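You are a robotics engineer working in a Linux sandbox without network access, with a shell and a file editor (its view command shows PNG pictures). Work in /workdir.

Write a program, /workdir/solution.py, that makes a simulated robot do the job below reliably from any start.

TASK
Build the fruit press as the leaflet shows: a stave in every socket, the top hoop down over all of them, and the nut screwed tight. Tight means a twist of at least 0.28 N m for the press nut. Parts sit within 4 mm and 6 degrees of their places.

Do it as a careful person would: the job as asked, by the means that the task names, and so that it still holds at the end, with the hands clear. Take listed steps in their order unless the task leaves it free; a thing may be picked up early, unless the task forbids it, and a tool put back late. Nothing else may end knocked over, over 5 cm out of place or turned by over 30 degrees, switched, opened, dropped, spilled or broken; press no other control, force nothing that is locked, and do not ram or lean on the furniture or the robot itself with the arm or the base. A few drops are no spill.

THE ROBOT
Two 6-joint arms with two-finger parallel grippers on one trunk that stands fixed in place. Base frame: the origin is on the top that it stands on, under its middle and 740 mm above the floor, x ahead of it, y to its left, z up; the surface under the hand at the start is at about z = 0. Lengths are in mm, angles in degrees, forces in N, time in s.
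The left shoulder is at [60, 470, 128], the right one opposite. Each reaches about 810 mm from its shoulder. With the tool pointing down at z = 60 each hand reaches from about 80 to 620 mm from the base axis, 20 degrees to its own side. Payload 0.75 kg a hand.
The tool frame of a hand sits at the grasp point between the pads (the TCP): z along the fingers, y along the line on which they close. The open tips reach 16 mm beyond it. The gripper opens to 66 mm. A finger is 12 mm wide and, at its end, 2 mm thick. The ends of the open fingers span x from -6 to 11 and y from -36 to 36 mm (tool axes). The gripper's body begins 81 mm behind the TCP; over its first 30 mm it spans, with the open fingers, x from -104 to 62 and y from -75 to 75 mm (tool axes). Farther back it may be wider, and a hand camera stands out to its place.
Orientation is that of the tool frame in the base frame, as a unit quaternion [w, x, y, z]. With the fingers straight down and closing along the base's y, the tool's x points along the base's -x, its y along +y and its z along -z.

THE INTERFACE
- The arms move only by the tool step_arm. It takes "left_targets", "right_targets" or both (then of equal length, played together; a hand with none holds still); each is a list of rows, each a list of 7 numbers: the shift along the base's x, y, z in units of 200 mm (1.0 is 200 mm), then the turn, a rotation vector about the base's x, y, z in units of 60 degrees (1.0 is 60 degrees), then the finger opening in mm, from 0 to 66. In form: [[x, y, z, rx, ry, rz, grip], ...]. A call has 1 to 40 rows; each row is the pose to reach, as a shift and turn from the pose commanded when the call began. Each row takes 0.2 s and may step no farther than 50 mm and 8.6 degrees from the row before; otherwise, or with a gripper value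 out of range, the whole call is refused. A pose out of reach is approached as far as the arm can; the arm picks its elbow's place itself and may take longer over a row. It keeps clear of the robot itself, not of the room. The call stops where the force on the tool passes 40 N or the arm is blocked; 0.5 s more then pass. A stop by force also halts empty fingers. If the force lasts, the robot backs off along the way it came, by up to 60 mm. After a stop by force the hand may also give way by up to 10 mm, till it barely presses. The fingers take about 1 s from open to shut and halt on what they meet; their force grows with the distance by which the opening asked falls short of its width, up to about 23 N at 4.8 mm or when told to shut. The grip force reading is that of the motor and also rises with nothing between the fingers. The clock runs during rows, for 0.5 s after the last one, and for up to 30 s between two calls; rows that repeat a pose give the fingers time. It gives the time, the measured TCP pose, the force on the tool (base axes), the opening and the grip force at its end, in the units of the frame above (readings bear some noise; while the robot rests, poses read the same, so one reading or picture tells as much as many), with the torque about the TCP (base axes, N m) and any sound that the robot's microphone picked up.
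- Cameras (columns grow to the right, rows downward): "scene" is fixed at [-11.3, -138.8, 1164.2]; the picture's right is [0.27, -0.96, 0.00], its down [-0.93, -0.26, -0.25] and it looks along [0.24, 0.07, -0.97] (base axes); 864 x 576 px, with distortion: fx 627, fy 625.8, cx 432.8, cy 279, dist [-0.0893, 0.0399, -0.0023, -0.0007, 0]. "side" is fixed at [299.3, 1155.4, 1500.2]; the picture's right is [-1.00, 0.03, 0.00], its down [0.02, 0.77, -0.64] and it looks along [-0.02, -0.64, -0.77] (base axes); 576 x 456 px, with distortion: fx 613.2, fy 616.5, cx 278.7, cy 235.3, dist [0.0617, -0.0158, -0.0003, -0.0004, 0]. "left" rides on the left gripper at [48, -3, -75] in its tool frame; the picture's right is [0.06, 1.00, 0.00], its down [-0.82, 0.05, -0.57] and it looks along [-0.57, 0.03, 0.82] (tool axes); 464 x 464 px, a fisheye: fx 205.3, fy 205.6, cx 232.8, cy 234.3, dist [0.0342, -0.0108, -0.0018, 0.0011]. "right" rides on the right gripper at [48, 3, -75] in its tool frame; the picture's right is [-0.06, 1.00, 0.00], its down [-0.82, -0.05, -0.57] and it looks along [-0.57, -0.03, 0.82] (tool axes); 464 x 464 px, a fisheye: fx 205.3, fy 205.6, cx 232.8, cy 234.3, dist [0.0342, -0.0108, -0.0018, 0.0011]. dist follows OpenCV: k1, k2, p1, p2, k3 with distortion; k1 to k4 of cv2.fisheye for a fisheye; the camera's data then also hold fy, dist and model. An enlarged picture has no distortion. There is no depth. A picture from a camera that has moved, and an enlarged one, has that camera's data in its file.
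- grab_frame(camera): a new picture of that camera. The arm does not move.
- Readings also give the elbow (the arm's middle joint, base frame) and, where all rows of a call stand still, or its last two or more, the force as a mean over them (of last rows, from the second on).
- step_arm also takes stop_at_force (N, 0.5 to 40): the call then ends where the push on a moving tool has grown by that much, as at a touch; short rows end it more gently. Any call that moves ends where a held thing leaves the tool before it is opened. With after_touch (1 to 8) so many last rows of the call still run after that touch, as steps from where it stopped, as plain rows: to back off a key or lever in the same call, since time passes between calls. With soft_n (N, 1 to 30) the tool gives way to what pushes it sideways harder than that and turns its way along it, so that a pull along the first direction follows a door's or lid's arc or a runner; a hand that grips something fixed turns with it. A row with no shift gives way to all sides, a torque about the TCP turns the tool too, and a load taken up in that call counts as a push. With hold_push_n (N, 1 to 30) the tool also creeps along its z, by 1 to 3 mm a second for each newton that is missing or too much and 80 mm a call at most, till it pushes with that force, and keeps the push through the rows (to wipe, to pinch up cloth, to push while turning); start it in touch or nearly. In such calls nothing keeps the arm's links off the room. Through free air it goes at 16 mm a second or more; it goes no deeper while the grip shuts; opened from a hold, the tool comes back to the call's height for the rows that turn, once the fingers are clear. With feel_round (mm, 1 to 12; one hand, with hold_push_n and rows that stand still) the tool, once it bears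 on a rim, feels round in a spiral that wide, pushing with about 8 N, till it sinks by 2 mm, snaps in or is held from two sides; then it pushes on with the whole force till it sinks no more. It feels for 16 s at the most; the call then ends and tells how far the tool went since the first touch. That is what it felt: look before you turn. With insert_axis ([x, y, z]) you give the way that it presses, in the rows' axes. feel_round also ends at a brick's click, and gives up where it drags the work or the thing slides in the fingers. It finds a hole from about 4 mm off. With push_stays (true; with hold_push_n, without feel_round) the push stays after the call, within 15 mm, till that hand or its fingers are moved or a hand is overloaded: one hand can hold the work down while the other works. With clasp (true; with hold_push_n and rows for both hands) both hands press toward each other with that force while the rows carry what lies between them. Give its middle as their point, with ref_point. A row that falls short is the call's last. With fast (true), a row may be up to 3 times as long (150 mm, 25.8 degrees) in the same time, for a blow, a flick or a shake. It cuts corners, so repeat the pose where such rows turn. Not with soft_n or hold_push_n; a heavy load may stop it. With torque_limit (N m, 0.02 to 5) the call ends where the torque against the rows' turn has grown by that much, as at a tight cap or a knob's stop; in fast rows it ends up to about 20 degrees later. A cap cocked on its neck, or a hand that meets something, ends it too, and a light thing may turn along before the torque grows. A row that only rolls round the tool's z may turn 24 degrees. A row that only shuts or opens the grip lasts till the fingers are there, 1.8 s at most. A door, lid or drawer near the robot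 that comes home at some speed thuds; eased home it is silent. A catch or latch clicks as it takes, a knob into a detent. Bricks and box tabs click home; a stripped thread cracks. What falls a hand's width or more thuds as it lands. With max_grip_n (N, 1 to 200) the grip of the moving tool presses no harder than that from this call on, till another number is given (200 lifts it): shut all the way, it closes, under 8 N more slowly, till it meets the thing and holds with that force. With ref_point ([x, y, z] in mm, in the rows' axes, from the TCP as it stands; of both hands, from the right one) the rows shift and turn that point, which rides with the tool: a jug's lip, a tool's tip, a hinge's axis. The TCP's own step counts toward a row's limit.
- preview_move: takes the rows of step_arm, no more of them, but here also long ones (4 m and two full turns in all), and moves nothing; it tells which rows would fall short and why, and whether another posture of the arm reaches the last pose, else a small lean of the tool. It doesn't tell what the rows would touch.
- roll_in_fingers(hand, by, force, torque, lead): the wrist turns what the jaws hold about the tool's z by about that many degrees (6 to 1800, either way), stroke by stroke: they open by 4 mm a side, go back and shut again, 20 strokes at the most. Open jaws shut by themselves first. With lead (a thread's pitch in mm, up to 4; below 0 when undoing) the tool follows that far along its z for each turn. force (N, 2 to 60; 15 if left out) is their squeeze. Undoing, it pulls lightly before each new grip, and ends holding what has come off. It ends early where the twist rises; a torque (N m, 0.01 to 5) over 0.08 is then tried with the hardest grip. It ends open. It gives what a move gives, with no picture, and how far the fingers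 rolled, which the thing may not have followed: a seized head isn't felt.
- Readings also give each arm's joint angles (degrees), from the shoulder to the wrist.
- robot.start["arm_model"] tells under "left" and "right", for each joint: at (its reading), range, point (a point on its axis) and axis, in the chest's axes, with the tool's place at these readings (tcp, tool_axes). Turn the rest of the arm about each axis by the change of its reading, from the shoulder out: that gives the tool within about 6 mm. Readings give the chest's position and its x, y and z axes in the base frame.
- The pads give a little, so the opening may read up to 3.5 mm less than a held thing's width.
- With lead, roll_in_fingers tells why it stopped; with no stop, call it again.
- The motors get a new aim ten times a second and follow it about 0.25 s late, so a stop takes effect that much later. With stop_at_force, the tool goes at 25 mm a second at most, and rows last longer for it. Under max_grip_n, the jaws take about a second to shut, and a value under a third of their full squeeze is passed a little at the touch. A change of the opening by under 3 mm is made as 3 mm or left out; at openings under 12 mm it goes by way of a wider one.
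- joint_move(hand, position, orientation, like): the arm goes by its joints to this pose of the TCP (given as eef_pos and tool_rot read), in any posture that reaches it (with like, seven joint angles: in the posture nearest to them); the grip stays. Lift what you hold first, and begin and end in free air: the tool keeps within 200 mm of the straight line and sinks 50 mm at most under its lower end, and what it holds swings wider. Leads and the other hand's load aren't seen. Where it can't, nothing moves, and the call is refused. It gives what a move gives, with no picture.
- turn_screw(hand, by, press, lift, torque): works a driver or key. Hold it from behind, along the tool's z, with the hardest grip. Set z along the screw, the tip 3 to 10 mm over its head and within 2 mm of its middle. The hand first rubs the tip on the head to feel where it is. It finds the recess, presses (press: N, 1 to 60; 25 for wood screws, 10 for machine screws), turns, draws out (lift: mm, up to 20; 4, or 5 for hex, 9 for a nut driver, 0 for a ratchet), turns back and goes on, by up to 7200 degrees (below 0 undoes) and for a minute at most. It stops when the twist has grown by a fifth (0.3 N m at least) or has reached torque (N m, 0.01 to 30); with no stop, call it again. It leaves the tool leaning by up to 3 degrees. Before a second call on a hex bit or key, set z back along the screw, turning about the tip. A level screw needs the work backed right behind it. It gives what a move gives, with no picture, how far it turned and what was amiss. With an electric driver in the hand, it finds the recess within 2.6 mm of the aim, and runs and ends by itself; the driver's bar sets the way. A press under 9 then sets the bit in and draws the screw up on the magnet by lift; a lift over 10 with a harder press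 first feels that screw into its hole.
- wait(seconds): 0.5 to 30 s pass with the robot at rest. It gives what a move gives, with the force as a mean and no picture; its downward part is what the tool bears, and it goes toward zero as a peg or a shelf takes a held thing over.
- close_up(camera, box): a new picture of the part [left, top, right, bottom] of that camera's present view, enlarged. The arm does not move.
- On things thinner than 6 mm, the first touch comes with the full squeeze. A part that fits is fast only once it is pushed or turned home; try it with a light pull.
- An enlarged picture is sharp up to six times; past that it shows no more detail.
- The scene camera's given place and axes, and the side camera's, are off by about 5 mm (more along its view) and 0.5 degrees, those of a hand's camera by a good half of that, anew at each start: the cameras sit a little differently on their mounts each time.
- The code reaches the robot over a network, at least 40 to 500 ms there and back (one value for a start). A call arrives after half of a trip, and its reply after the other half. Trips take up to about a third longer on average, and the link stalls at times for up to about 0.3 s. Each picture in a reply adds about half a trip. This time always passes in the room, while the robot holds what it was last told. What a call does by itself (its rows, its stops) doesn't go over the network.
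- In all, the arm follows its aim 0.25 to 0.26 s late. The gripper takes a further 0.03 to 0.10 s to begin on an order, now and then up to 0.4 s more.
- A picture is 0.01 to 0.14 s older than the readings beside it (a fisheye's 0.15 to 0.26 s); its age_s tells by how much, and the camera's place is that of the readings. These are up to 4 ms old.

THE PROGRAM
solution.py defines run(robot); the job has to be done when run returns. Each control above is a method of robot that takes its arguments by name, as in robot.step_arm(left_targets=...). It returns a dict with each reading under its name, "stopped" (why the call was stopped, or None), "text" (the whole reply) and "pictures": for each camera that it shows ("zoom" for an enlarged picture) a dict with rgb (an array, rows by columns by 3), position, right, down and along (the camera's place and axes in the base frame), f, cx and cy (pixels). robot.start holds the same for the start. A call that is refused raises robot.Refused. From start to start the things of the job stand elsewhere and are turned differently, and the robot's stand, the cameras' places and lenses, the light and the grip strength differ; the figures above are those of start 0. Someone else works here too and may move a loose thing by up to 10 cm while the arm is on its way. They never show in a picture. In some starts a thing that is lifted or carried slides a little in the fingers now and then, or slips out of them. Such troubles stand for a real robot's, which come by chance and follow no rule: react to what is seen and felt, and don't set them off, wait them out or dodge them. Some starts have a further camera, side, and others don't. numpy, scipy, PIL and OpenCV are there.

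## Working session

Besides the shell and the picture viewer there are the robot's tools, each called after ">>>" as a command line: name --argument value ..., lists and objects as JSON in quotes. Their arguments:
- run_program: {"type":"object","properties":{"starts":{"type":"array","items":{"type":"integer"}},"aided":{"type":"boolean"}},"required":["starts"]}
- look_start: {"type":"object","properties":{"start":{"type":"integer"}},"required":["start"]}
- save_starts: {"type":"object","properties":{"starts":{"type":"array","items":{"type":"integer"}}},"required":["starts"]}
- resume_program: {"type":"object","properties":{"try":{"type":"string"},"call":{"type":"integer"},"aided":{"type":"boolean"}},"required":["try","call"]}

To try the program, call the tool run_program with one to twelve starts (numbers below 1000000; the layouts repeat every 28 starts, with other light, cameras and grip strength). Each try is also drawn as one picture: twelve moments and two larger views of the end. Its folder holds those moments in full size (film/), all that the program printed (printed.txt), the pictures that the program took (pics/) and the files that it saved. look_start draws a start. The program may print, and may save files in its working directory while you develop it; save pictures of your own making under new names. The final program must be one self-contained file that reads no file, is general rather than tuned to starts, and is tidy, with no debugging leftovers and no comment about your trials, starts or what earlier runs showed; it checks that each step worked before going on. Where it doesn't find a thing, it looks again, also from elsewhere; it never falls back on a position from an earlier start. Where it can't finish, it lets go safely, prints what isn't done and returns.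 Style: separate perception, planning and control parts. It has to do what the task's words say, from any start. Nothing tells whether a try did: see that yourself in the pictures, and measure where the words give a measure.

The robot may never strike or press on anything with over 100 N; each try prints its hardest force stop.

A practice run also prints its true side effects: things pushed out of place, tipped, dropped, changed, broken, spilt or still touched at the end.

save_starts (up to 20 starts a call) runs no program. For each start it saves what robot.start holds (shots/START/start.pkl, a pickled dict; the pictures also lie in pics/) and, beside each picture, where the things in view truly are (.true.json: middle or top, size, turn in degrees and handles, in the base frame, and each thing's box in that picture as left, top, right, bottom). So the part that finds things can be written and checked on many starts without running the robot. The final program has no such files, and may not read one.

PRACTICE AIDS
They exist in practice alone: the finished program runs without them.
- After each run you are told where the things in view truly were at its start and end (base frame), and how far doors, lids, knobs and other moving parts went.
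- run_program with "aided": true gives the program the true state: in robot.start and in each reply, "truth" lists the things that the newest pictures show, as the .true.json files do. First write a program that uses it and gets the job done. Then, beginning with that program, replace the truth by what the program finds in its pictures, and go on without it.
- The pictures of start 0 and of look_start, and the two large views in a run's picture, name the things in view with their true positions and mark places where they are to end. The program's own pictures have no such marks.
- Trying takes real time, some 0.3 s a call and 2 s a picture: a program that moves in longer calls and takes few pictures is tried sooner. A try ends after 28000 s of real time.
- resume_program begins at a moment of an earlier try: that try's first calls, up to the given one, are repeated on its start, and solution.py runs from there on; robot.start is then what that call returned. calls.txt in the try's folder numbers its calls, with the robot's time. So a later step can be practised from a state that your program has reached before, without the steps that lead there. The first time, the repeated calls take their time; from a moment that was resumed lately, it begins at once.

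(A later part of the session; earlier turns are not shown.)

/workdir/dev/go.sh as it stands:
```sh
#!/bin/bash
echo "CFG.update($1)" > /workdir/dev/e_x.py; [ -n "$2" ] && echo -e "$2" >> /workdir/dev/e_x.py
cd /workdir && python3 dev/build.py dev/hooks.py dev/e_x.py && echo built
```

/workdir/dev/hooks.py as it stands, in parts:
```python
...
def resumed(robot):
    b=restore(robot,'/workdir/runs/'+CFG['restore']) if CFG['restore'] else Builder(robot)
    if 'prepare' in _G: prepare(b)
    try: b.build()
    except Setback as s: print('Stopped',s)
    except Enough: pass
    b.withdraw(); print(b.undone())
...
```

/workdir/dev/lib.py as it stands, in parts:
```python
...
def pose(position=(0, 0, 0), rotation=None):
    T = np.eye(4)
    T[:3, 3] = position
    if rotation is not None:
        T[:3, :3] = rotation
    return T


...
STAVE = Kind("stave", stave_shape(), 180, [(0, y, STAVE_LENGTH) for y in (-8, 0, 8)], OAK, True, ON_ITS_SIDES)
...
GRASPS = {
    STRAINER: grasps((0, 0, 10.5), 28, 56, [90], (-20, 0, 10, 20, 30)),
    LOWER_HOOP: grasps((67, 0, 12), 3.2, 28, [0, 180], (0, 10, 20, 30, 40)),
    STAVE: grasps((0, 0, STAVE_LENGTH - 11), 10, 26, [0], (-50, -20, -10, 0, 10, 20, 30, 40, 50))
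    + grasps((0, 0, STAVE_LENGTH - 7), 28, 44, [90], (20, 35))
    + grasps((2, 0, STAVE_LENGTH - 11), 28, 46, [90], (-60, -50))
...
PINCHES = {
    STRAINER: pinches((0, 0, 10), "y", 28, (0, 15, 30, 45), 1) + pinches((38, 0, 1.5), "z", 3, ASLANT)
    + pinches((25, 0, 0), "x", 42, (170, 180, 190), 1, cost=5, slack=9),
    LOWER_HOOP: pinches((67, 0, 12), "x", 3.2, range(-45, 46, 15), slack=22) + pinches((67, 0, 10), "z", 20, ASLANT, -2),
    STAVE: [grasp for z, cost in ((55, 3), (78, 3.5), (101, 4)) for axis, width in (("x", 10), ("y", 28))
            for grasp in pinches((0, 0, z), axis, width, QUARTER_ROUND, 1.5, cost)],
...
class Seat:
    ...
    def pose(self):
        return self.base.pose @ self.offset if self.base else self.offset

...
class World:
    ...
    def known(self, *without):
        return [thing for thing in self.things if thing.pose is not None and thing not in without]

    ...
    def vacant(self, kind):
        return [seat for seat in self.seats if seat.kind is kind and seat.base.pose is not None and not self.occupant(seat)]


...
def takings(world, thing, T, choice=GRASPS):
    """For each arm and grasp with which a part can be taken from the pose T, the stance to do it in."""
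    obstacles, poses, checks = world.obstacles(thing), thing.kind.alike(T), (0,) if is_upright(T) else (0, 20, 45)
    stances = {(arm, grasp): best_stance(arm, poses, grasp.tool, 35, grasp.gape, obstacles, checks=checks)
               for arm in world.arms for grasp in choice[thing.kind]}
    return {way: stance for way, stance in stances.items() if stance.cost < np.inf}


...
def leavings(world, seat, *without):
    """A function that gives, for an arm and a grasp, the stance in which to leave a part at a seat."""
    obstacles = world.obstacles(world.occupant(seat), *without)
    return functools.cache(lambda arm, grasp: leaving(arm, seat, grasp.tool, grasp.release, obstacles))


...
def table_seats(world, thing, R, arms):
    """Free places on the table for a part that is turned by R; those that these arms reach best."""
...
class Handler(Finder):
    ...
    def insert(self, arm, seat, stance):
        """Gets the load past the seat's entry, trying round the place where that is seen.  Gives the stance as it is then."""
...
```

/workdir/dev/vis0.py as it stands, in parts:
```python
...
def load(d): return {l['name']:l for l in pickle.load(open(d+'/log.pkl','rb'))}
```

```bash
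cd /workdir; cat > dev/st.py <<'EOF'
import sys,os,pickle,time; sys.path.insert(0,'/workdir/dev')
import lib; from lib import *
np.set_printoptions(precision=1,suppress=True,linewidth=200)
def state(path):
    G=vars(lib); reg={n:k for n,k in G.items() if isinstance(k,(Kind,type))}; reg['robot']=None
    reg.update({'%s/%d'%(k.name,i):g for k,gs in GRASPS.items() for i,g in enumerate(gs+PINCHES[k])})
    class U(pickle.Unpickler):
        def persistent_load(s,n): return reg[n]
    return U(open('/workdir/runs/'+path,'rb')).load()[0]
def gname(k,g): return (GRASPS[k]+[None]*(100-len(GRASPS[k]))+PINCHES[k]).index(g)
EOF
cat > /tmp/t.py <<'EOF'
import sys; sys.path.insert(0,'/workdir/dev')
from st import *
b=state('020_start22/state_597.pkl'); w=b.world
th=[t for t in w.known() if t.kind is STAVE and t.is_astray][0]
tk=takings(w,th,th.pose); print([(a.hand,gname(STAVE,g),round(s.cost,1)) for (a,g),s in tk.items()])
for seat in w.vacant(STAVE):
    lv=leavings(w,seat,th); print(seat.pose[:3,3],[round(lv(*way).cost,1) for way in tk], [(a.hand[0],i,round(lv(a,GRASPS[STAVE][i]).cost,1)) for a in w.arms for i in (0,7,8,11,12,13,14) if lv(a,GRASPS[STAVE][i]).cost<99])
for R in STAVE.rests: print([s.pose[:2,3] for s in table_seats(w,th,R,w.arms[:1])])
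EOF
OMP_NUM_THREADS=1 python3 /tmp/t.py
```

```text
[]
[295.3  87.2  40. ] [] [('l', 0, np.float64(2.0)), ('l', 7, np.float64(2.0)), ('l', 8, np.float64(2.5)), ('l', 12, np.float64(8.7)), ('l', 13, np.float64(7.9)), ('r', 0, np.float64(2.7)), ('r', 7, np.float64(2.0)), ('r', 8, np.float64(2.6))]
[266.6  66.3  40. ] [] [('l', 0, np.float64(2.6)), ('l', 7, np.float64(2.2)), ('l', 8, np.float64(3.3)), ('l', 11, np.float64(4.4)), ('l', 12, np.float64(3.4)), ('l', 13, np.float64(3.0)), ('l', 14, np.float64(4.9)), ('r', 0, np.float64(4.2)), ('r', 7, np.float64(1.2)), ('r', 8, np.float64(2.9)), ('r', 11, np.float64(3.3)), ('r', 12, np.float64(2.9)), ('r', 13, np.float64(3.3))]
[255.6  32.4  40. ] [] [('l', 0, np.float64(3.6)), ('l', 7, np.float64(1.7)), ('l', 8, np.float64(3.4)), ('l', 11, np.float64(2.4)), ('l', 12, np.float64(2.1)), ('l', 13, np.float64(2.4)), ('l', 14, np.float64(3.1)), ('r', 0, np.float64(3.6)), ('r', 7, np.float64(1.2)), ('r', 8, np.float64(2.7)), ('r', 11, np.float64(2.8)), ('r', 12, np.float64(2.4)), ('r', 13, np.float64(2.9)), ('r', 14, np.float64(3.5))]
[266.6  -1.5  40. ] [] [('l', 0, np.float64(5.6)), ('l', 7, np.float64(1.3)), ('l', 8, np.float64(3.9)), ('l', 11, np.float64(2.9)), ('l', 12, np.float64(2.2)), ('l', 13, np.float64(3.3)), ('r', 0, np.float64(2.5)), ('r', 7, np.float64(1.7)), ('r', 8, np.float64(2.6)), ('r', 11, np.float64(4.5)), ('r', 12, np.float64(3.3)), ('r', 13, np.float64(3.2)), ('r', 14, np.float64(5.2))]
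[295.4 -22.4  40. ] [] [('l', 0, np.float64(2.5)), ('l', 7, np.float64(1.5)), ('l', 8, np.float64(2.3)), ('r', 0, np.float64(2.3)), ('r', 7, np.float64(2.4)), ('r', 8, np.float64(2.9))]
[485.6 252.7  10.2] [] [('l', 0, np.float64(2.1)), ('l', 7, np.float64(2.4)), ('l', 8, np.float64(3.0)), ('l', 12, np.float64(5.7)), ('l', 13, np.float64(4.6)), ('l', 14, np.float64(12.5))]
[307.5 278.5  10. ] [] [('l', 0, np.float64(1.5)), ('l', 7, np.float64(2.7)), ('l', 8, np.float64(3.2)), ('l', 11, np.float64(4.1)), ('l', 12, np.float64(3.1)), ('l', 13, np.float64(3.5)), ('l', 14, np.float64(5.2))]
[423.4 149.6   6.8] [] [('l', 0, np.float64(2.4)), ('l', 7, np.float64(2.4)), ('l', 8, np.float64(5.6)), ('l', 12, np.float64(4.0)), ('l', 13, np.float64(3.8)), ('r', 0, np.float64(5.0)), ('r', 8, np.float64(3.5))]
[378.8 155.3   6.7] [] [('l', 0, np.float64(2.5)), ('l', 7, np.float64(2.5)), ('l', 8, np.float64(5.9)), ('l', 11, np.float64(4.0)), ('l', 12, np.float64(3.1)), ('l', 13, np.float64(3.3)), ('l', 14, np.float64(4.9))]
[334.1 161.    6.6] [] [('l', 0, np.float64(2.7)), ('l', 7, np.float64(2.6)), ('l', 8, np.float64(6.2)), ('l', 11, np.float64(3.7)), ('l', 12, np.float64(2.9)), ('l', 13, np.float64(3.3)), ('l', 14, np.float64(4.7)), ('r', 7, np.float64(2.5))]
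[289.5 166.7   6.5] [] [('l', 0, np.float64(2.8)), ('l', 7, np.float64(2.6)), ('l', 8, np.float64(3.8)), ('l', 11, np.float64(3.2)), ('l', 12, np.float64(2.6)), ('l', 13, np.float64(3.2)), ('l', 14, np.float64(4.4)), ('r', 7, np.float64(2.3))]
[array([385., 480.]), array([385., 420.]), array([385., 390.]), array([ 85., 120.]), array([ 55., 120.]), array([355., 450.])]
[array([385., 480.]), array([385., 420.]), array([385., 390.]), array([ 85., 120.]), array([ 55., 120.]), array([355., 450.])]
```

```bash
cd /workdir && ls && ls dev && wc -l src/* dev/src/* 2>/dev/null; ls -d 0* runs/* tries/* 2>/dev/null | tail -30
```

```text
dev
pics
runs
shots
solution.py
src
start0
v
P0.pkl
V0.pkl
bases.py
brief.sh
build.py
colstat.py
dv.py
e_nut.py
e_survey.py
e_x.py
ed.py
err.pkl
err.py
err2.py
fit1.py
fit2.py
fit3.py
fit4.py
fit5.py
fit6.py
fit7.py
fitgeo.py
geo.py
geo2.py
go.sh
grip_rect.py
helpers.py
hooks.py
lib.py
plot.py
reach.py
servo_fit.py
sheet.py
src_run012
src_run016
src_run017
st.py
sum.sh
t1.py
t10.py
t2.py
t3.py
t4.py
t5.py
t6.py
t7.py
t8.py
t9.py
tcal.py
tdiag.py
tfall.py
tfind.py
tplan.py
trum.py
tsurvey.py
vis0.py
x0.py
x1.py
    26 src/00_head.py
   265 src/10_geometry.py
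   166 src/20_parts.py
   136 src/30_kinematics.py
   175 src/40_camera.py
   204 src/42_search.py
   126 src/44_rummage.py
   153 src/50_planning.py
   463 src/52_moves.py
   180 src/60_control.py
   233 src/65_rig.py
   334 src/70_job.py
  2461 total
runs/003_start0
runs/004_start0
runs/005_start0
runs/006_start0
runs/006_start1
runs/007_start0
runs/008_start0
runs/009_start0
runs/010_start0
runs/011_start0
runs/012_start0
runs/013_start0
runs/014_start2
runs/015_start2
runs/016_start6
runs/016_start9
runs/017_start6
runs/018_start22
runs/019_start22
runs/020_start22
```

```bash
cd /workdir && cat src/00_head.py src/10_geometry.py src/20_parts.py
```

```text
"""Builds the fruit press of the leaflet with two arms.

Order of work: strainer disc, lower hoop, ten staves, top hoop, press plate,
two crossed press blocks, washer, press nut.

Lengths are in mm and angles in degrees.  A pose is a 4x4 matrix.  A part's own
frame sits at the middle of its underside, with z up.
"""
import collections
import contextlib
import functools
import itertools

import cv2
import numpy as np
from scipy.optimize import least_squares
from scipy.spatial import ConvexHull
from scipy.spatial.transform import Rotation


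class Setback(Exception):
    """A step did not work out."""


class Impasse(Setback):
    """There is nothing to be tried as things stand."""
# =============================================================================
# Geometry
# =============================================================================

UP = np.array([0.0, 0.0, 1.0])


def turn(vector):
    """Rotation matrix of a rotation vector."""
    return cv2.Rodrigues(np.radians(np.asarray(vector, float)))[0]


def turn_of(matrix):
    """Rotation vector of a rotation matrix."""
    return Rotation.from_matrix(matrix[:3, :3]).as_rotvec(degrees=True)


def about_y(angle):
    c, s = np.cos(np.radians(angle)), np.sin(np.radians(angle))
    return np.array([[c, 0, s], [0, 1, 0], [-s, 0, c]])


def about_z(angle):
    c, s = np.cos(np.radians(angle)), np.sin(np.radians(angle))
    return np.array([[c, -s, 0], [s, c, 0], [0, 0, 1]])


def pose(position=(0, 0, 0), rotation=None):
    T = np.eye(4)
    T[:3, 3] = position
    if rotation is not None:
        T[:3, :3] = rotation
    return T


def upright(x, y, z=0.0, yaw=0.0):
    return pose((x, y, z), about_z(yaw))


def turned(T, period):
    """T after each turn by the period about its own z; a period of 0 stands for any turn."""
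    return [T @ upright(0, 0, 0, yaw) for yaw in np.arange(0, 360, period or 15)]


def flat(T, z=0.0):
    """The upright pose nearest to T, at the height z."""
    return upright(*T[:2, 3], z, yaw_of(T))


def inverse(T):
    return pose(-T[:3, :3].T @ T[:3, 3], T[:3, :3].T)


def carry(T, points):
    """Points given in the frame T, in the frame that T is given in."""
    return np.asarray(points, float) @ T[:3, :3].T + T[:3, 3]


def shifted(T, shift):
    return pose(T[:3, 3] + shift, T[:3, :3])


def nudged(T, step, pivot):
    """T turned by step[:3] about the pivot and shifted by step[3:]."""
    R = turn(step[:3])
    return pose(R @ (T[:3, 3] - pivot) + pivot + step[3:], R @ T[:3, :3])


def step_between(A, B, pivot):
    """The step for which nudged(A, step, pivot) is B."""
    D = B @ inverse(A)
    return np.r_[turn_of(D), carry(D, pivot) - pivot]


def differs(A, B, angle, distance):
    step = step_between(A, B, A[:3, 3])
    return norm(step[:3]) > angle or norm(step[3:]) > distance


def blend(A, B, share):
    return nudged(A, step_between(A, B, A[:3, 3]) * share, A[:3, 3])


def heading(vector):
    return float(np.degrees(np.arctan2(vector[1], vector[0])))


def yaw_of(T):
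    return heading(T[:3, 0])


def lean_of(T):
    return float(np.degrees(np.arccos(np.clip(T[2, 2], -1, 1))))


def is_upright(T):
    return lean_of(T) < 8


def wrap(angle, period=360.0):
    return (angle + period / 2) % period - period / 2


def norm(vectors):
    return np.linalg.norm(vectors, axis=-1)


def unit(vectors):
    vectors = np.asarray(vectors, float)
    return vectors / (norm(vectors)[..., None] + 1e-12)


def circle(radius, z, count=12, x=0.0):
    angles = np.arange(count) * 2 * np.pi / count
    return np.stack([x + radius * np.cos(angles), radius * np.sin(angles), 0 * angles + z], 1)


def thinned(array, count):
    return array[np.linspace(0, len(array) - 1, min(count, len(array))).astype(int)]


class Tube:
    """A hollow or full cylinder round the z axis."""

    def __init__(self, inner, outer, bottom, top):
        self.inner, self.outer, self.bottom, self.top = inner, outer, bottom, top
        self.corners = np.r_[circle(outer, bottom, 4), circle(outer, top, 4)]
        self.core = circle((inner + outer) / 2, (bottom + top) / 2, 8)

    def gap(self, points):
        r, z = norm(points[:, :2]), points[:, 2]
        across = np.maximum(r - self.outer, self.inner - r) if self.inner else r - self.outer
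        along = np.maximum(z - self.top, self.bottom - z)
        return np.where((across > 0) & (along > 0), np.hypot(across, along), np.maximum(across, along))

    def hides(self, starts, rays, grow):
        """Which of the segments from starts to starts + rays pass through it."""
        dz = np.where(np.abs(rays[:, 2]) < 1e-9, 1e-9, rays[:, 2])
        a, b = (self.bottom - grow - starts[:, 2]) / dz, (self.top + grow - starts[:, 2]) / dz
        first, last = np.maximum(np.minimum(a, b), 0), np.minimum(np.maximum(a, b), 1)
        square = (rays[:, :2] ** 2).sum(1) + 1e-9
        middle = -(starts[:, :2] * rays[:, :2]).sum(1) / square
        miss = ((starts[:, :2] + rays[:, :2] * middle[:, None]) ** 2).sum(1)

        def length_within(radius):
            half = np.sqrt(np.maximum(max(radius, 0) ** 2 - miss, 0) / square)
            return np.maximum(np.minimum(last, middle + half) - np.maximum(first, middle - half), 0)

        return length_within(self.outer + grow) - length_within(self.inner - grow) > 1e-6


class Hull:
    """The convex hull of some corners."""

    def __init__(self, corners):
        self.corners = np.asarray(corners, float)
        self.core = thinned(self.corners + np.resize([0.3, 0.7], (len(self.corners), 1)) * (self.corners.mean(0) - self.corners), 8)
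        self.planes = np.unique(ConvexHull(self.corners).equations.round(6), axis=0)

    def gap(self, points):
        return (points @ self.planes[:, :3].T + self.planes[:, 3]).max(1)

    def hides(self, starts, rays, grow):
        height = starts @ self.planes[:, :3].T + self.planes[:, 3] - grow
        rate = rays @ self.planes[:, :3].T
        rate = np.where(np.abs(rate) < 1e-9, 1e-9, rate)
        crossing = -height / rate
        return np.where(rate < 0, crossing, 0).max(1).clip(0) < np.where(rate > 0, crossing, 1).min(1).clip(None, 1)

    def ridges(self):
        """Pairs of corners that share two faces."""
        on = np.abs(self.corners @ self.planes[:, :3].T + self.planes[:, 3]) < 1e-3
        return [(self.corners[i], self.corners[j]) for i, j in itertools.combinations(range(len(on)), 2)
                if (on[i] & on[j]).sum() >= 2]


def box(x, y, z):
    """The box that spans the three ranges."""
    return Hull(list(itertools.product(x, y, z)))


class Shape:
    """Solids, for clearance and hiding, and the edges that show in a picture.

    An edge is kept as samples: a point, its tangent and, at the rim of a lit
    top face, the direction in which the picture gets darker (else zero).
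    """

    def __init__(self, *solids):
        self.solids = list(solids)
        self.edges = np.zeros((0, 3, 3))
        self.barrels = []

    def ring(self, radius, z, spacing=2.5, darker=0, x=0.0):
        count = max(20, int(2 * np.pi * radius / spacing))
        angles = (np.arange(count) + 0.5) * 2 * np.pi / count
        out = np.stack([np.cos(angles), np.sin(angles), 0 * angles], 1)
        self.edges = np.r_[self.edges, np.stack([out * radius + (x, 0, z), np.cross(UP, out), out * darker], 1)]
        return self

    def line(self, a, b, spacing=2.5, darker=(0, 0, 0)):
        a, b = np.asarray(a, float), np.asarray(b, float)
        count = max(1, int(norm(b - a) / spacing))
        points = a + np.outer((np.arange(count) + 1) / (count + 1), b - a)
        self.edges = np.r_[self.edges, np.stack(np.broadcast_arrays(points, unit(b - a), darker), 1)]
        return self

    def barrel(self, radius, a, b):
        """A cylinder wall round the line from a to b, of which the two outlines show."""
        self.barrels.append((radius, np.asarray(a, float), np.asarray(b, float)))
        return self

    def tube(self, inner, outer, bottom, top, spacing=2.5):
        self.solids.append(Tube(inner, outer, bottom, top))
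        for z in (bottom, top):
            self.ring(outer, z, spacing)
            if inner:
                self.ring(inner, z, spacing)
        return self.barrel(outer, UP * bottom, UP * top) if top - bottom > 7 else self

    def hull(self, solid, spacing=2.5):
        self.solids.append(solid)
        for a, b in solid.ridges():
            self.line(a, b, spacing)
        return self

    def edges_from(self, eye):
        """The edge samples with the barrels' outlines as seen from the eye."""
        outlines = Shape()
        for radius, a, b in self.barrels:
            axis = unit(b - a)
            toward = eye - a - axis * ((eye - a) @ axis)
            share = radius / (norm(toward) + 1e-9)
            for side in (-1, 1) if share < 1 else ():
                out = unit(toward) * share + np.cross(axis, unit(toward)) * side * np.sqrt(1 - share ** 2)
                outlines.line(a + out * radius, b + out * radius, 2.0)
        return np.r_[self.edges, outlines.edges]

    def hides(self, points, eye, grow):
        hidden = np.zeros(len(points), bool)
        for solid in self.solids:
            hidden |= solid.hides(points, eye - points, grow)
        return hidden

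    def gap(self, points):
        return np.min([solid.gap(points) for solid in self.solids], axis=0)

    def corners(self):
        return np.concatenate([solid.corners for solid in self.solids])

    def core(self):
        """Some points well inside the solids."""
        return np.concatenate([solid.core for solid in self.solids])

    def bounds(self):
        """Middle and radius of a ball round the solids."""
        middle = (self.corners.min(0) + self.corners.max(0)) / 2
        return middle, norm(self.corners - middle).max()

    def frame(self, margin):
        """Points round the shape, a margin wide of it."""
        return np.concatenate([self.corners + step for step in margin * np.r_[np.eye(3)[:2], -np.eye(3)[:2]]])
# =============================================================================
# The things, with their measures
# =============================================================================

FLOOR, SOCKET_TOP, COLLAR_TOP, RIM_TOP, SPINDLE_TOP = 40.0, 59.0, 66.1, 53.8, 192.0
STAVE_LENGTH, STAVE_CIRCLE = 110.0, 57.6
RACK_FLOOR, RACK_TOP, RACK_SLOTS = 6.0, 30.0, (-90, -45, 0, 45, 90)
THREAD_START, NUT_SEAT = 179.0, 167.0


def press_rims():
    """The pan with its spout, the collar and the spindle."""
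    shape = Shape(Tube(0, 101.2, 0, FLOOR), Tube(98, 101.2, 0, RIM_TOP), Tube(72.3, 75, FLOOR, COLLAR_TOP),
                  Tube(0, 6, FLOOR, SPINDLE_TOP - 1), box((-126, -100), (-4, 4), (0, 42)))
    shape.ring(101.2, RIM_TOP, 4).ring(98, RIM_TOP, 4, darker=-1)
    shape.ring(75, COLLAR_TOP, 4, darker=1).ring(72.3, COLLAR_TOP, 4, darker=-1)
    return shape.ring(5, SPINDLE_TOP, 1).barrel(6, UP * (SPINDLE_TOP - 45), UP * (SPINDLE_TOP - 3))


@functools.cache
def press_shape(filled=()):
    """The whole base with its four feet and ten sockets, and with staves in the sockets at these yaws."""
    shape = press_rims()
    for yaw in filled:
        shape.hull(Hull(stave_solid(STAVE_CIRCLE, FLOOR).corners @ about_z(yaw).T), 8)
    for k in range(10):
        R = about_z(36 * k)
        for radius, side in ((49.7, -1), (52.1, 1)):
            shape.line(R @ (radius, -15, SOCKET_TOP + 1.1), R @ (radius, 15, SOCKET_TOP + 1.1), 4, side * R[:, 0])
        for side in (-1, 1):
            shape.line(R @ (52.6, 14.5 * side, SOCKET_TOP), R @ (64.4, 14.5 * side, SOCKET_TOP), 2.5, -side * R[:, 1])
    for k in range(4):
        foot = np.array([(106, -9, 4), (122, -9, 4), (122, 9, 4), (106, 9, 4)]) @ about_z(45 + 90 * k).T
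        shape.solids.append(Hull(np.r_[foot, foot * (1, 1, 0)]))
        for a, b in zip(foot, foot[1:]):
            shape.line(a, b, 3)
    return shape


def stave_solid(x=0.0, z=0.0):
    levels = ((0, 2), (4, 0), (STAVE_LENGTH - 4, 0), (STAVE_LENGTH, 2))
    return Hull([(x + i * (5 - cut), j * (14 - cut), z + level) for i in (-1, 1) for j in (-1, 1) for level, cut in levels])


def stave_shape():
    """Its short edges tell as much as its long ones, so they get as many samples."""
    shape = Shape(stave_solid())
    for a, b in shape.solids[0].ridges():
        shape.line(a, b, max(0.6, norm(b - a) / 20))
    return shape


@functools.cache
def rack_shape(filled):
    """A rack with staves in these of its slots."""
    shape = Shape().hull(box((-111.8, 111.8), (-23.3, 23.3), (0, RACK_TOP)), 4)
    for x in RACK_SLOTS:
        if x in filled:
            shape.hull(stave_solid(x, RACK_FLOOR), 4)
        else:
            rim = np.array([(x - 6, -15.2), (x + 6, -15.2), (x + 6, 15.2), (x - 6, 15.2)])
            for a, b in zip(rim, np.roll(rim, 1, 0)):
                shape.line((*a, RACK_TOP), (*b, RACK_TOP))
    return shape


def nut_shape():
    shape = Shape().tube(6.45, 16, 0, 22, 1.5)
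    for side in (-1, 1):
        x = 43.0 * side
        shape.solids += [Hull([(a * side, *p[:2] + (0, 16)) for a in (15, 38) for p in circle(4.7, 0)]),
                         Hull(np.r_[circle(5, 8, x=x), circle(8.5, 13, x=x), circle(8.5, 19, x=x), circle(5, 24, x=x)])]
        shape.barrel(4.8, (17 * side, 0, 16), (34 * side, 0, 16))
        shape.ring(8.5, 13, 2, x=x).ring(8.5, 19, 2, x=x).ring(5, 24, 2, x=x)
    return shape


def leaflet_shape():
    corners = [(0, -210, 0), (0, 210, 0), (140, 210, 262), (140, -210, 262)]
    shape = Shape(Hull(corners + [(188, -210, 0), (188, 210, 0)]))
    for a, b in zip(corners, corners[1:] + corners[:1]):
        shape.line(a, b, 10)
    return shape


def foot_plates(shoulders):
    """The rims of the plates on which the arms stand, without their rear sides."""
    shape, rim = Shape(), circle(110.4, 4.5, 8) @ about_z(-157.5).T
    for shoulder in shoulders:
        for a, b in itertools.pairwise(rim + shoulder * (1, 1, 0)):
            shape.line(a, b, 6)
    return shape


def finger_shape(width):
    """Both fingers in the tool's frame, with the edges of their ends."""
    shape = Shape()
    for side in (-1, 1):
        def at(x, out, z):
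            return x, side * (width / 2 + out), z

        levels = ((16, -1.6, 8.5, 0, 1.7), (-36, -20, 22, 4, 25.5), (-52, -27, 31, 7, 29), (-76, -19, 25, 7, 29))
        shape.solids.append(Hull([at(x, out, z) for z, *xs, inner, outer in levels for x in xs for out in (inner, outer)]))
        shape.line(at(-1.6, 0, 16), at(8.5, 0, 16), 0.5)
        shape.line(at(-1.6, 0, 16), at(-15.3, 3.9, -24), 1.5).line(at(8.5, 1.7, 16), at(16.8, 19.4, -24), 1.5)
    return shape


class Kind:
    """A kind of thing: its shape, the turn after which it looks the same (0 if round) and its colour.

    The colour is given as ranges of warmth, greenness and lightness against the
    table's, and shows at the face points.  It may stand at any yaw unless a range is given.
    Its rests are the ways in which it can lie on the table, the handiest first.
    """

    def __init__(self, name, shape, period, faces, colour, reversible=False, rests=(np.eye(3),), yaws=None):
        self.name, self.shape, self.period, self.colour, self.rests = name, shape, period, colour, rests
        self.faces = np.asarray(faces, float)
        self.flips = [np.eye(4), pose(2 * shape.bounds[0], about_y(180))][:1 + reversible]
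        self.yaws = yaws or (0, period or 1)

    def alike(self, T):
        """The poses in which it takes the same room as at T."""
        return [U @ flip for U in turned(T, self.period) for flip in self.flips]

    def middle(self, T):
        return carry(T, self.shape.bounds[0])

    def righted(self, T):
        """The same pose with a reversible thing's z pointing up rather than down."""
        return max((T @ flip for flip in self.flips), key=lambda U: U[2, 2])

    def spread(self, T, lean, yaw, side, height):
        """How far off a pose may be; the yaw of a round thing that lies level is left alone."""
        return lean, lean, yaw if self.period or abs(T[2, 2]) < 0.99 else 0.01, side, side, height


RED = (0.9, 2.0), (-0.75, -0.25), (-2.0, -0.3)
OAK = (0.6, 1.1), (0.0, 0.13), (-0.8, 0.2)
WALNUT = (0.5, 1.05), (-0.14, 0.0), (-1.6, -0.45)
BLACK = (-0.15, 0.35), (-0.08, 0.08), (-3.0, -0.55)
STEEL = (0.12, 0.45), (-0.08, 0.08), (-1.2, 0.4)
BRASS = (0.4, 1.8), (0.12, 0.45), (-1.1, 0.4)
PAPER = (0.15, 0.5), (-0.08, 0.08), (-0.45, 0.6)

UPSIDE_DOWN, ON_ITS_SIDES = about_y(180), (about_y(90), about_y(90) @ about_z(90))

RIMS = press_rims()
PRESS = Kind("press", press_shape(), 36, np.r_[circle(87, FLOOR), circle(68, SOCKET_TOP)], RED)
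FEET = Kind("press", PRESS.shape, 90, np.r_[circle(119, 4, 4), circle(106, 4, 4)] @ about_z(45).T, RED)
RACK = Kind("rack", rack_shape(RACK_SLOTS), 180, [(x, y, 116) for x in RACK_SLOTS for y in (-6, 6)], OAK)
EMPTY_RACK = Kind("rack", rack_shape(()), 180, [(x, y, RACK_TOP) for x in (-70, 25, 70) for y in (-19, 19)], WALNUT)
STRAINER = Kind("strainer disc", Shape().tube(6.75, 46, 0, 3, 2).tube(6.75, 14, 3, 15, 1.5), 0, circle(35, 3), STEEL)
LOWER_HOOP = Kind("lower hoop", Shape().tube(65.35, 68.5, 0, 20), 0, circle(67, 20, 24), BLACK, True)
STAVE = Kind("stave", stave_shape(), 180, [(0, y, STAVE_LENGTH) for y in (-8, 0, 8)], OAK, True, ON_ITS_SIDES)
TOP_HOOP = Kind("top hoop", Shape(Tube(48.5, 68.3, 0, 19), Tube(46.8, 70, 0, 2)).ring(48.7, 19).ring(68.1, 19).ring(70, 0),
                0, circle(58, 19), RED)
PLATE = Kind("press plate", Shape().tube(7.1, 45, 0, 12, 2).tube(7.1, 21, 12, 25, 1.5), 0, circle(35, 12), OAK)
BLOCK = Kind("press block", Shape().hull(box((-34, 34), (-20, 20), (0, 39)), 2).ring(7.1, 39, 1.5), 180,
             [(x, y, 39) for x in (-27, -15, 15, 27) for y in (-13, 13)], WALNUT, True, (np.eye(3), *ON_ITS_SIDES))
WASHER = Kind("washer", Shape().tube(6.75, 19, 0, 9, 1.5), 0, circle(13, 9), BRASS, True)
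NUT = Kind("press nut", nut_shape(), 180, np.r_[circle(11, 22, 4), [(x, 0, 22) for x in (-43, -26, 26, 43)]], BLACK)
LEAFLET = Kind("leaflet", leaflet_shape(), 360,
               [(0.47 * a, y, 0.88 * a) for a in (8, 80, 150, 220, 289) for y in (-202, -100, 0, 100, 202)], PAPER, yaws=(-45, 45))
STOCK = (PRESS, RACK, RACK, LEAFLET, TOP_HOOP, LOWER_HOOP, PLATE, STRAINER, BLOCK, BLOCK, NUT, WASHER)
```

```bash
cd /workdir && cat src/30_kinematics.py src/40_camera.py
```

```text
# =============================================================================
# Kinematics
# =============================================================================

UPPER_ARM = np.array([60.0, 0.0, 300.0])
FOREARM = 300.0
WRIST_TO_TCP = 199.7
JOINT_LOW = np.array([-175.0, -104.0, 2.0, -175.0, -105.0, -175.0])
JOINT_HIGH = np.array([175.0, 70.0, 178.0, 175.0, 126.0, 175.0])
FINGERS_DOWN = np.diag([-1.0, 1.0, -1.0])


def loads(q):
    """How hard the arm's weight pulls on each joint, as a share of the most."""
    upper, fore = np.sin(np.radians([q[1] + 11.3, q[1] + q[2]]))
    hand = (about_y(q[1] + q[2]) @ about_z(q[3]) @ about_y(q[4]))[:, 2]
    return np.array([0, 0.55 * upper + 0.4 * fore + 0.12 * hand[0], fore + 0.3 * hand[0], -fore * hand[1], hand[0], 0])


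class Linkage:
    """The nominal arm.  Joints: waist, shoulder, elbow, forearm roll, wrist pitch, tool roll."""

    def __init__(self, shoulder):
        self.shoulder = np.asarray(shoulder, float)

    def frames(self, q):
        """Elbow, wrist and tool pose."""
        R = about_z(q[0]) @ about_y(q[1])
        elbow = self.shoulder + R @ UPPER_ARM
        R = R @ about_y(q[2])
        wrist = elbow + R[:, 2] * FOREARM
        R = R @ about_z(q[3]) @ about_y(q[4]) @ about_z(q[5])
        return elbow, wrist, pose(wrist + R[:, 2] * WRIST_TO_TCP, R)

    def tool(self, q):
        return self.frames(q)[2]

    def joints(self, T):
        """The elbow-up, wrist-down posture for a tool pose; None beyond its reach."""
        wrist = T[:3, 3] - T[:3, 2] * WRIST_TO_TCP - self.shoulder
        upper, kink = norm(UPPER_ARM), np.arctan2(UPPER_ARM[0], UPPER_ARM[2])
        cosine = (wrist @ wrist - upper ** 2 - FOREARM ** 2) / (2 * upper * FOREARM)
        if abs(cosine) > 1:
            return None
        bend = np.arccos(cosine)
        lean = (np.arctan2(norm(wrist[:2]), wrist[2])
                - np.arctan2(FOREARM * np.sin(bend), upper + FOREARM * np.cos(bend)))
        arm = [heading(wrist), np.degrees(lean - kink), np.degrees(bend + kink)]
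        M = (about_z(arm[0]) @ about_y(arm[1] + arm[2])).T @ T[:3, :3]
        return np.array(arm + [heading(M[:, 2]), np.degrees(np.arccos(np.clip(M[2, 2], -1, 1))),
                               heading([-M[2, 0], M[2, 1]])])

    def room(self, q):
        """How many degrees a posture stays from the joints' ends, a straight elbow or wrist, and the forearm."""
        if q is None:
            return -1.0
        forearm = (about_y(q[4]) @ about_z(q[5]))[2] * -1
        block_to_forearm = np.degrees(np.arccos(forearm @ unit((-1, 0, 1))))
        return min((q - JOINT_LOW).min(), (JOINT_HIGH - q).min(), q[2] - 28, q[4] - 12, 110 - abs(q[3]), block_to_forearm - 25)

    def jacobian(self, q, point=None):
        """Step of the tool (turn, then shift of the point) for a degree of each joint."""
        T = self.tool(q)
        point = T[:3, 3] if point is None else point
        return np.stack([step_between(T, self.tool(q + d * 0.01), point) * 100 for d in np.eye(6)], 1)

    def rows_between(self, start, goal):
        """Evenly spaced postures up to the goal, near enough to each other to be rows."""
        for count in itertools.count(1):
            postures = np.linspace(start, goal, count + 1)
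            tools = [self.tool(q) for q in postures]
            steps = np.array([step_between(A, B, A[:3, 3]) for A, B in zip(tools, tools[1:])])
            rolls_only = np.abs(goal - start)[:5].max() < 1e-6
            if norm(steps[:, :3]).max() < (23 if rolls_only else 8.4) and norm(steps[:, 3:]).max() < 48:
                return postures[1:]


class Calibration:
    """Where the tool and its camera truly are for given joint readings.

    The unknowns are the joints' offsets, their sag under the arm's weight, the
    camera's seat on the gripper and the shoulder's place in the room.  They are
    fitted to what the camera has seen of the press.  What is left over at the
    latest sighting is kept as a local correction.
    """

    SPREAD = np.r_[[2.0] * 6, [0.7] * 4, [0.4] * 3, [0.4] * 3, [0.5] * 3, [10.0, 10.0, 3.0]]
    USUAL = np.r_[[0.0] * 6, 0.0, 1.0, 0.0, 0.0, [0.0] * 12]
    SCATTER = np.diag([0.12] * 3 + [0.4] * 3) ** 2

    def __init__(self, linkage, mount):
        self.linkage, self.seat = linkage, mount
        self.values = self.USUAL.copy()
        self.sightings = []
        self.local = np.eye(4)

    @property
    def is_made(self):
        return len(self.sightings) > 3

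    def mount(self, values=None):
        values = self.values if values is None else values
        return nudged(self.seat, values[10:16], np.array([0, 0, 16]))

    def stand(self, values):
        return nudged(np.eye(4), values[16:], self.linkage.shoulder)

    @staticmethod
    def bend(q, values):
        return values[:6] + np.r_[0, values[6:10], 0] * loads(q)

    def modelled(self, q, values):
        return self.stand(values) @ self.linkage.tool(q + self.bend(q, values))

    def tool(self, q):
        return self.local @ self.modelled(q, self.values)

    def joints(self, T):
        """The readings at which the tool is truly at T; None beyond its reach."""
        bent = self.linkage.joints(inverse(self.local @ self.stand(self.values)) @ T)
        return None if bent is None else bent - self.bend(bent - self.bend(bent, self.values), self.values)

    def add_sighting(self, q, camera, information, pivot):
        """The camera's pose was measured, with this information on a step about the pivot."""
        covariance = np.linalg.inv(information + 1e-4 * np.eye(6)) + self.SCATTER
        self.sightings.append((q, camera, np.linalg.cholesky(np.linalg.inv(covariance)).T, pivot))
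        self.sightings = self.sightings[:6] + self.sightings[6:][-14:]

        def misfit(values):
            mount = self.mount(values)
            errors = [root @ step_between(seen, self.modelled(q, values) @ mount, pivot)
                      for q, seen, root, pivot in self.sightings]
            return np.concatenate([(values - self.USUAL) / self.SPREAD] + [e / (1 + e @ e / 30) ** 0.25 for e in errors])

        self.values = least_squares(misfit, self.values, x_scale=self.SPREAD, max_nfev=8).x
        self.local = camera @ inverse(self.modelled(q, self.values) @ self.mount())
# =============================================================================
# Perception: pictures and the fit of a shape to their edges
# =============================================================================

def camera_view(robot, camera):
    """A new picture of a camera."""
    return View(robot.grab_frame(camera=camera)["pictures"][camera],
                lambda box: robot.close_up(camera=camera, box=box)["pictures"]["zoom"])


class View:
    """A picture with its lens and the pose of its camera (x right, y down, z ahead).

    zoom, if given, takes a box of the picture and gives an enlarged picture of it.
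    """

    def __init__(self, picture, zoom=None):
        u, _, vt = np.linalg.svd(np.stack([picture["right"], picture["down"], picture["along"]], 1))
        self.camera = self.given = pose(picture["position"], u @ vt)
        self.image = np.asarray(picture["rgb"], np.float32)
        self.size = np.array(self.image.shape[1::-1])
        self.focal = np.array([picture["f"], picture.get("fy", picture["f"])])
        self.centre = np.array([picture["cx"], picture["cy"]])
        self.lens, self.distortion = picture.get("model"), picture.get("dist")
        self.zoom, self.screens, self.fields = zoom, [], {}

    @property
    def eye(self):
        return self.camera[:3, 3]

    def table(self):
        return table_colour(self)

    def pixels(self, points):
        local = (np.asarray(points, float) - self.eye) @ self.camera[:3, :3]
        if self.lens == "fisheye":
            off = norm(local[..., :2]) + 1e-9
            angle = np.arctan2(off, local[..., 2]).clip(0, 1.7)
            bent = angle * np.polyval(np.r_[self.distortion[::-1], 1.0], angle ** 2)
            flat = local[..., :2] * (bent / off)[..., None]
        else:
            flat = local[..., :2] / np.maximum(local[..., 2:], 1e-3)
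            if self.lens == "radial":
                k1, k2, p1, p2, k3 = self.distortion
                x, y = flat[..., 0], flat[..., 1]
                r2 = np.minimum(x * x + y * y, 2.0)
                gain = 1 + r2 * (k1 + r2 * (k2 + r2 * k3))
                flat = np.stack([x * gain + 2 * p1 * x * y + p2 * (r2 + 2 * x * x),
                                 y * gain + 2 * p2 * x * y + p1 * (r2 + 2 * y * y)], -1)
        return flat * self.focal + self.centre

    def rays(self, pixels):
        """Directions of pixels in the camera's frame, for a lens without distortion."""
        flat = (np.asarray(pixels, float) - self.centre) / self.focal
        return unit(np.concatenate([flat, np.ones_like(flat[..., :1])], -1))

    def shows(self, pixels, margin=3):
        inside = (pixels > margin).all(-1) & (pixels < self.size - 1 - margin).all(-1)
        if self.lens == "fisheye":
            inside &= norm(pixels - self.centre) < self.size[0] / 2 - 4 - margin
        return inside

    def sample(self, pixels, image=None):
        flat = np.asarray(pixels, np.float32).clip(-1e4, 1e4)
        count = flat.size // 2
        grid = np.resize(flat, (count // 512 + 1, 512, 2))
        values = cv2.remap(self.image if image is None else image, grid, None, cv2.INTER_LINEAR, borderMode=cv2.BORDER_REPLICATE)
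        return values.reshape(-1, *values.shape[2:])[:count].reshape(flat.shape[:-1] + values.shape[2:])

    def hidden(self, points, others=(), grow=1.5):
        """Which points lie behind the gripper or behind other (shape, pose) pairs."""
        hidden = np.zeros(len(points), bool)
        for shape, T in [*self.screens, *others]:
            back = inverse(T)
            hidden |= shape.hides(carry(back, points), carry(back, self.eye), grow)
        return hidden

    def box_round(self, points):
        """The box of the picture's own shape that holds the points."""
        pixels = self.pixels(points)
        low, high = np.maximum(pixels.min(0) - 8, 0), np.minimum(pixels.max(0) + 8, self.size)
        half = self.size / 2 * np.clip(((high - low) / self.size).max(), 1 / 6, 0.8)
        middle = np.clip((low + high) / 2, half, self.size - half)
        return [int(v) for v in np.r_[middle - half, middle + half]]

    def closer(self, points):
        """A new view, enlarged on the points."""
        close = View(self.zoom(self.box_round(points)))
        close.camera, close.screens, close.table = self.camera @ inverse(self.given) @ close.given, self.screens, self.table
        return close

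    def scale_at(self, point):
        """Pixels to the mm."""
        across = unit(np.cross(point - self.eye, self.camera[:3, 1]))
        return float(norm(self.pixels(point + across) - self.pixels(point)))


def visible_edges(view, shape, T, others=()):
    """The shape's edge samples that show in the view, with their pixels and normals there."""
    eye = carry(inverse(T), view.eye)
    edges = shape.edges_from(eye)
    edges = edges[~shape.hides(edges[:, 0], eye, -0.25)]
    points = carry(T, edges[:, 0])
    pixels = view.pixels(points)
    along = view.pixels(carry(T, edges[:, 0] + 0.1 * edges[:, 1])) - pixels
    normals = unit(along[:, ::-1] * [1, -1])
    darker = view.pixels(carry(T, edges[:, 0] + 0.1 * edges[:, 2])) - pixels
    normals[(darker * normals).sum(1) < 0] *= -1
    keep = view.shows(pixels) & ~view.hidden(points, others)
    return edges[keep], pixels[keep], normals[keep]


def contrast(change, brightness):
    """How strongly a change of colour shows; hue counts more than shade."""
    shade = change.mean(-1, keepdims=True)
    return np.sqrt(shade[..., 0] ** 2 + 1.5 * ((change - shade) ** 2).sum(-1)) / (brightness + 25)


def edge_peaks(view, pixels, normals, signed, reach):
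    """Places and strengths of the edges that are met along the normals."""
    offsets = np.arange(-reach - 1, reach + 1.01, 0.5)
    line = pixels[:, None] + normals[:, None] * offsets[None, :, None]
    aside = (normals[:, ::-1] * [1, -1])[:, None]
    profile = sum(view.sample(line + k * aside) for k in (-1, 0, 1)) / 3
    change = 2 * np.gradient(profile, axis=1)
    brightness = profile.mean((1, 2))[:, None]
    strength = np.where(signed[:, None], -change[..., 0] / (brightness + 25), contrast(change, brightness))
    before, here, after = strength[:, :-2], strength[:, 1:-1], strength[:, 2:]
    peak = (here >= before) & (here > after) & (here > 0.02)
    places = offsets[1:-1] + 0.25 * (before - after) / np.minimum(before - 2 * here + after, -1e-9)
    return np.where(peak, places, 0), np.where(peak, np.minimum(here, 0.4), 0)


class Fit:
    """A shape's pose, the share of its edges that agree, and the information on a step about the pivot."""

    def __init__(self, T, support=0.0, count=0, information=np.zeros((6, 6))):
        self.pose, self.support, self.count, self.information = T, support, count, information


def fit_shape(view, shape, start, spread, reach, others=(), pivot=None, expected=None):
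    """Moves the shape until its edges lie on those of the picture.

    spread gives the likely step (three turns, three shifts) from the expected
    pose, reach how many pixels off the start may be.
    """
    expected = start if expected is None else expected
    pivot = expected[:3, 3] if pivot is None else pivot
    prior = np.diag(1 / np.square(spread))
    step = step_between(expected, start, pivot)
    reaches = [reach]
    while reaches[-1] > 2.5:
        reaches.append(max(2.0, 0.5 * reaches[-1]))
    for reach in reaches + [2.0]:
        edges, pixels, normals = visible_edges(view, shape, nudged(expected, step, pivot), others)
        if len(edges) < 12:
            return Fit(start)
        places, strengths = edge_peaks(view, pixels, normals, edges[:, 2].any(1), np.ceil(reach))

        def offsets(trial):
            return ((view.pixels(carry(nudged(expected, trial, pivot), edges[:, 0])) - pixels) * normals).sum(1)

        slopes = np.stack([offsets(step + d * 0.01) * 100 for d in np.eye(6)], 1)
        change, rows = np.zeros(6), np.arange(len(edges))
        for width in reach * np.array([0.8, 0.6, 0.45, 0.35]):
            misses = places - (slopes @ change)[:, None]
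            best = (np.sqrt(strengths) * np.exp(-0.5 * (misses / (1.4 * width)) ** 2)).argmax(1)
            miss, strength = misses[rows, best], strengths[rows, best]
            weights = np.minimum(strength / 0.08, 1) / (1 + (miss / width) ** 2) ** 2 / max(1.0, width / 2) ** 2
            information = slopes.T @ (slopes * weights[:, None])
            change += np.linalg.solve(information + prior, slopes.T @ (weights * miss) - prior @ (step + change))
        step = step + change
    agree = (np.abs(miss) < 1.0) & (strength > 0.025)
    return Fit(nudged(expected, step, pivot), agree.mean(), int(agree.sum()), information)
```

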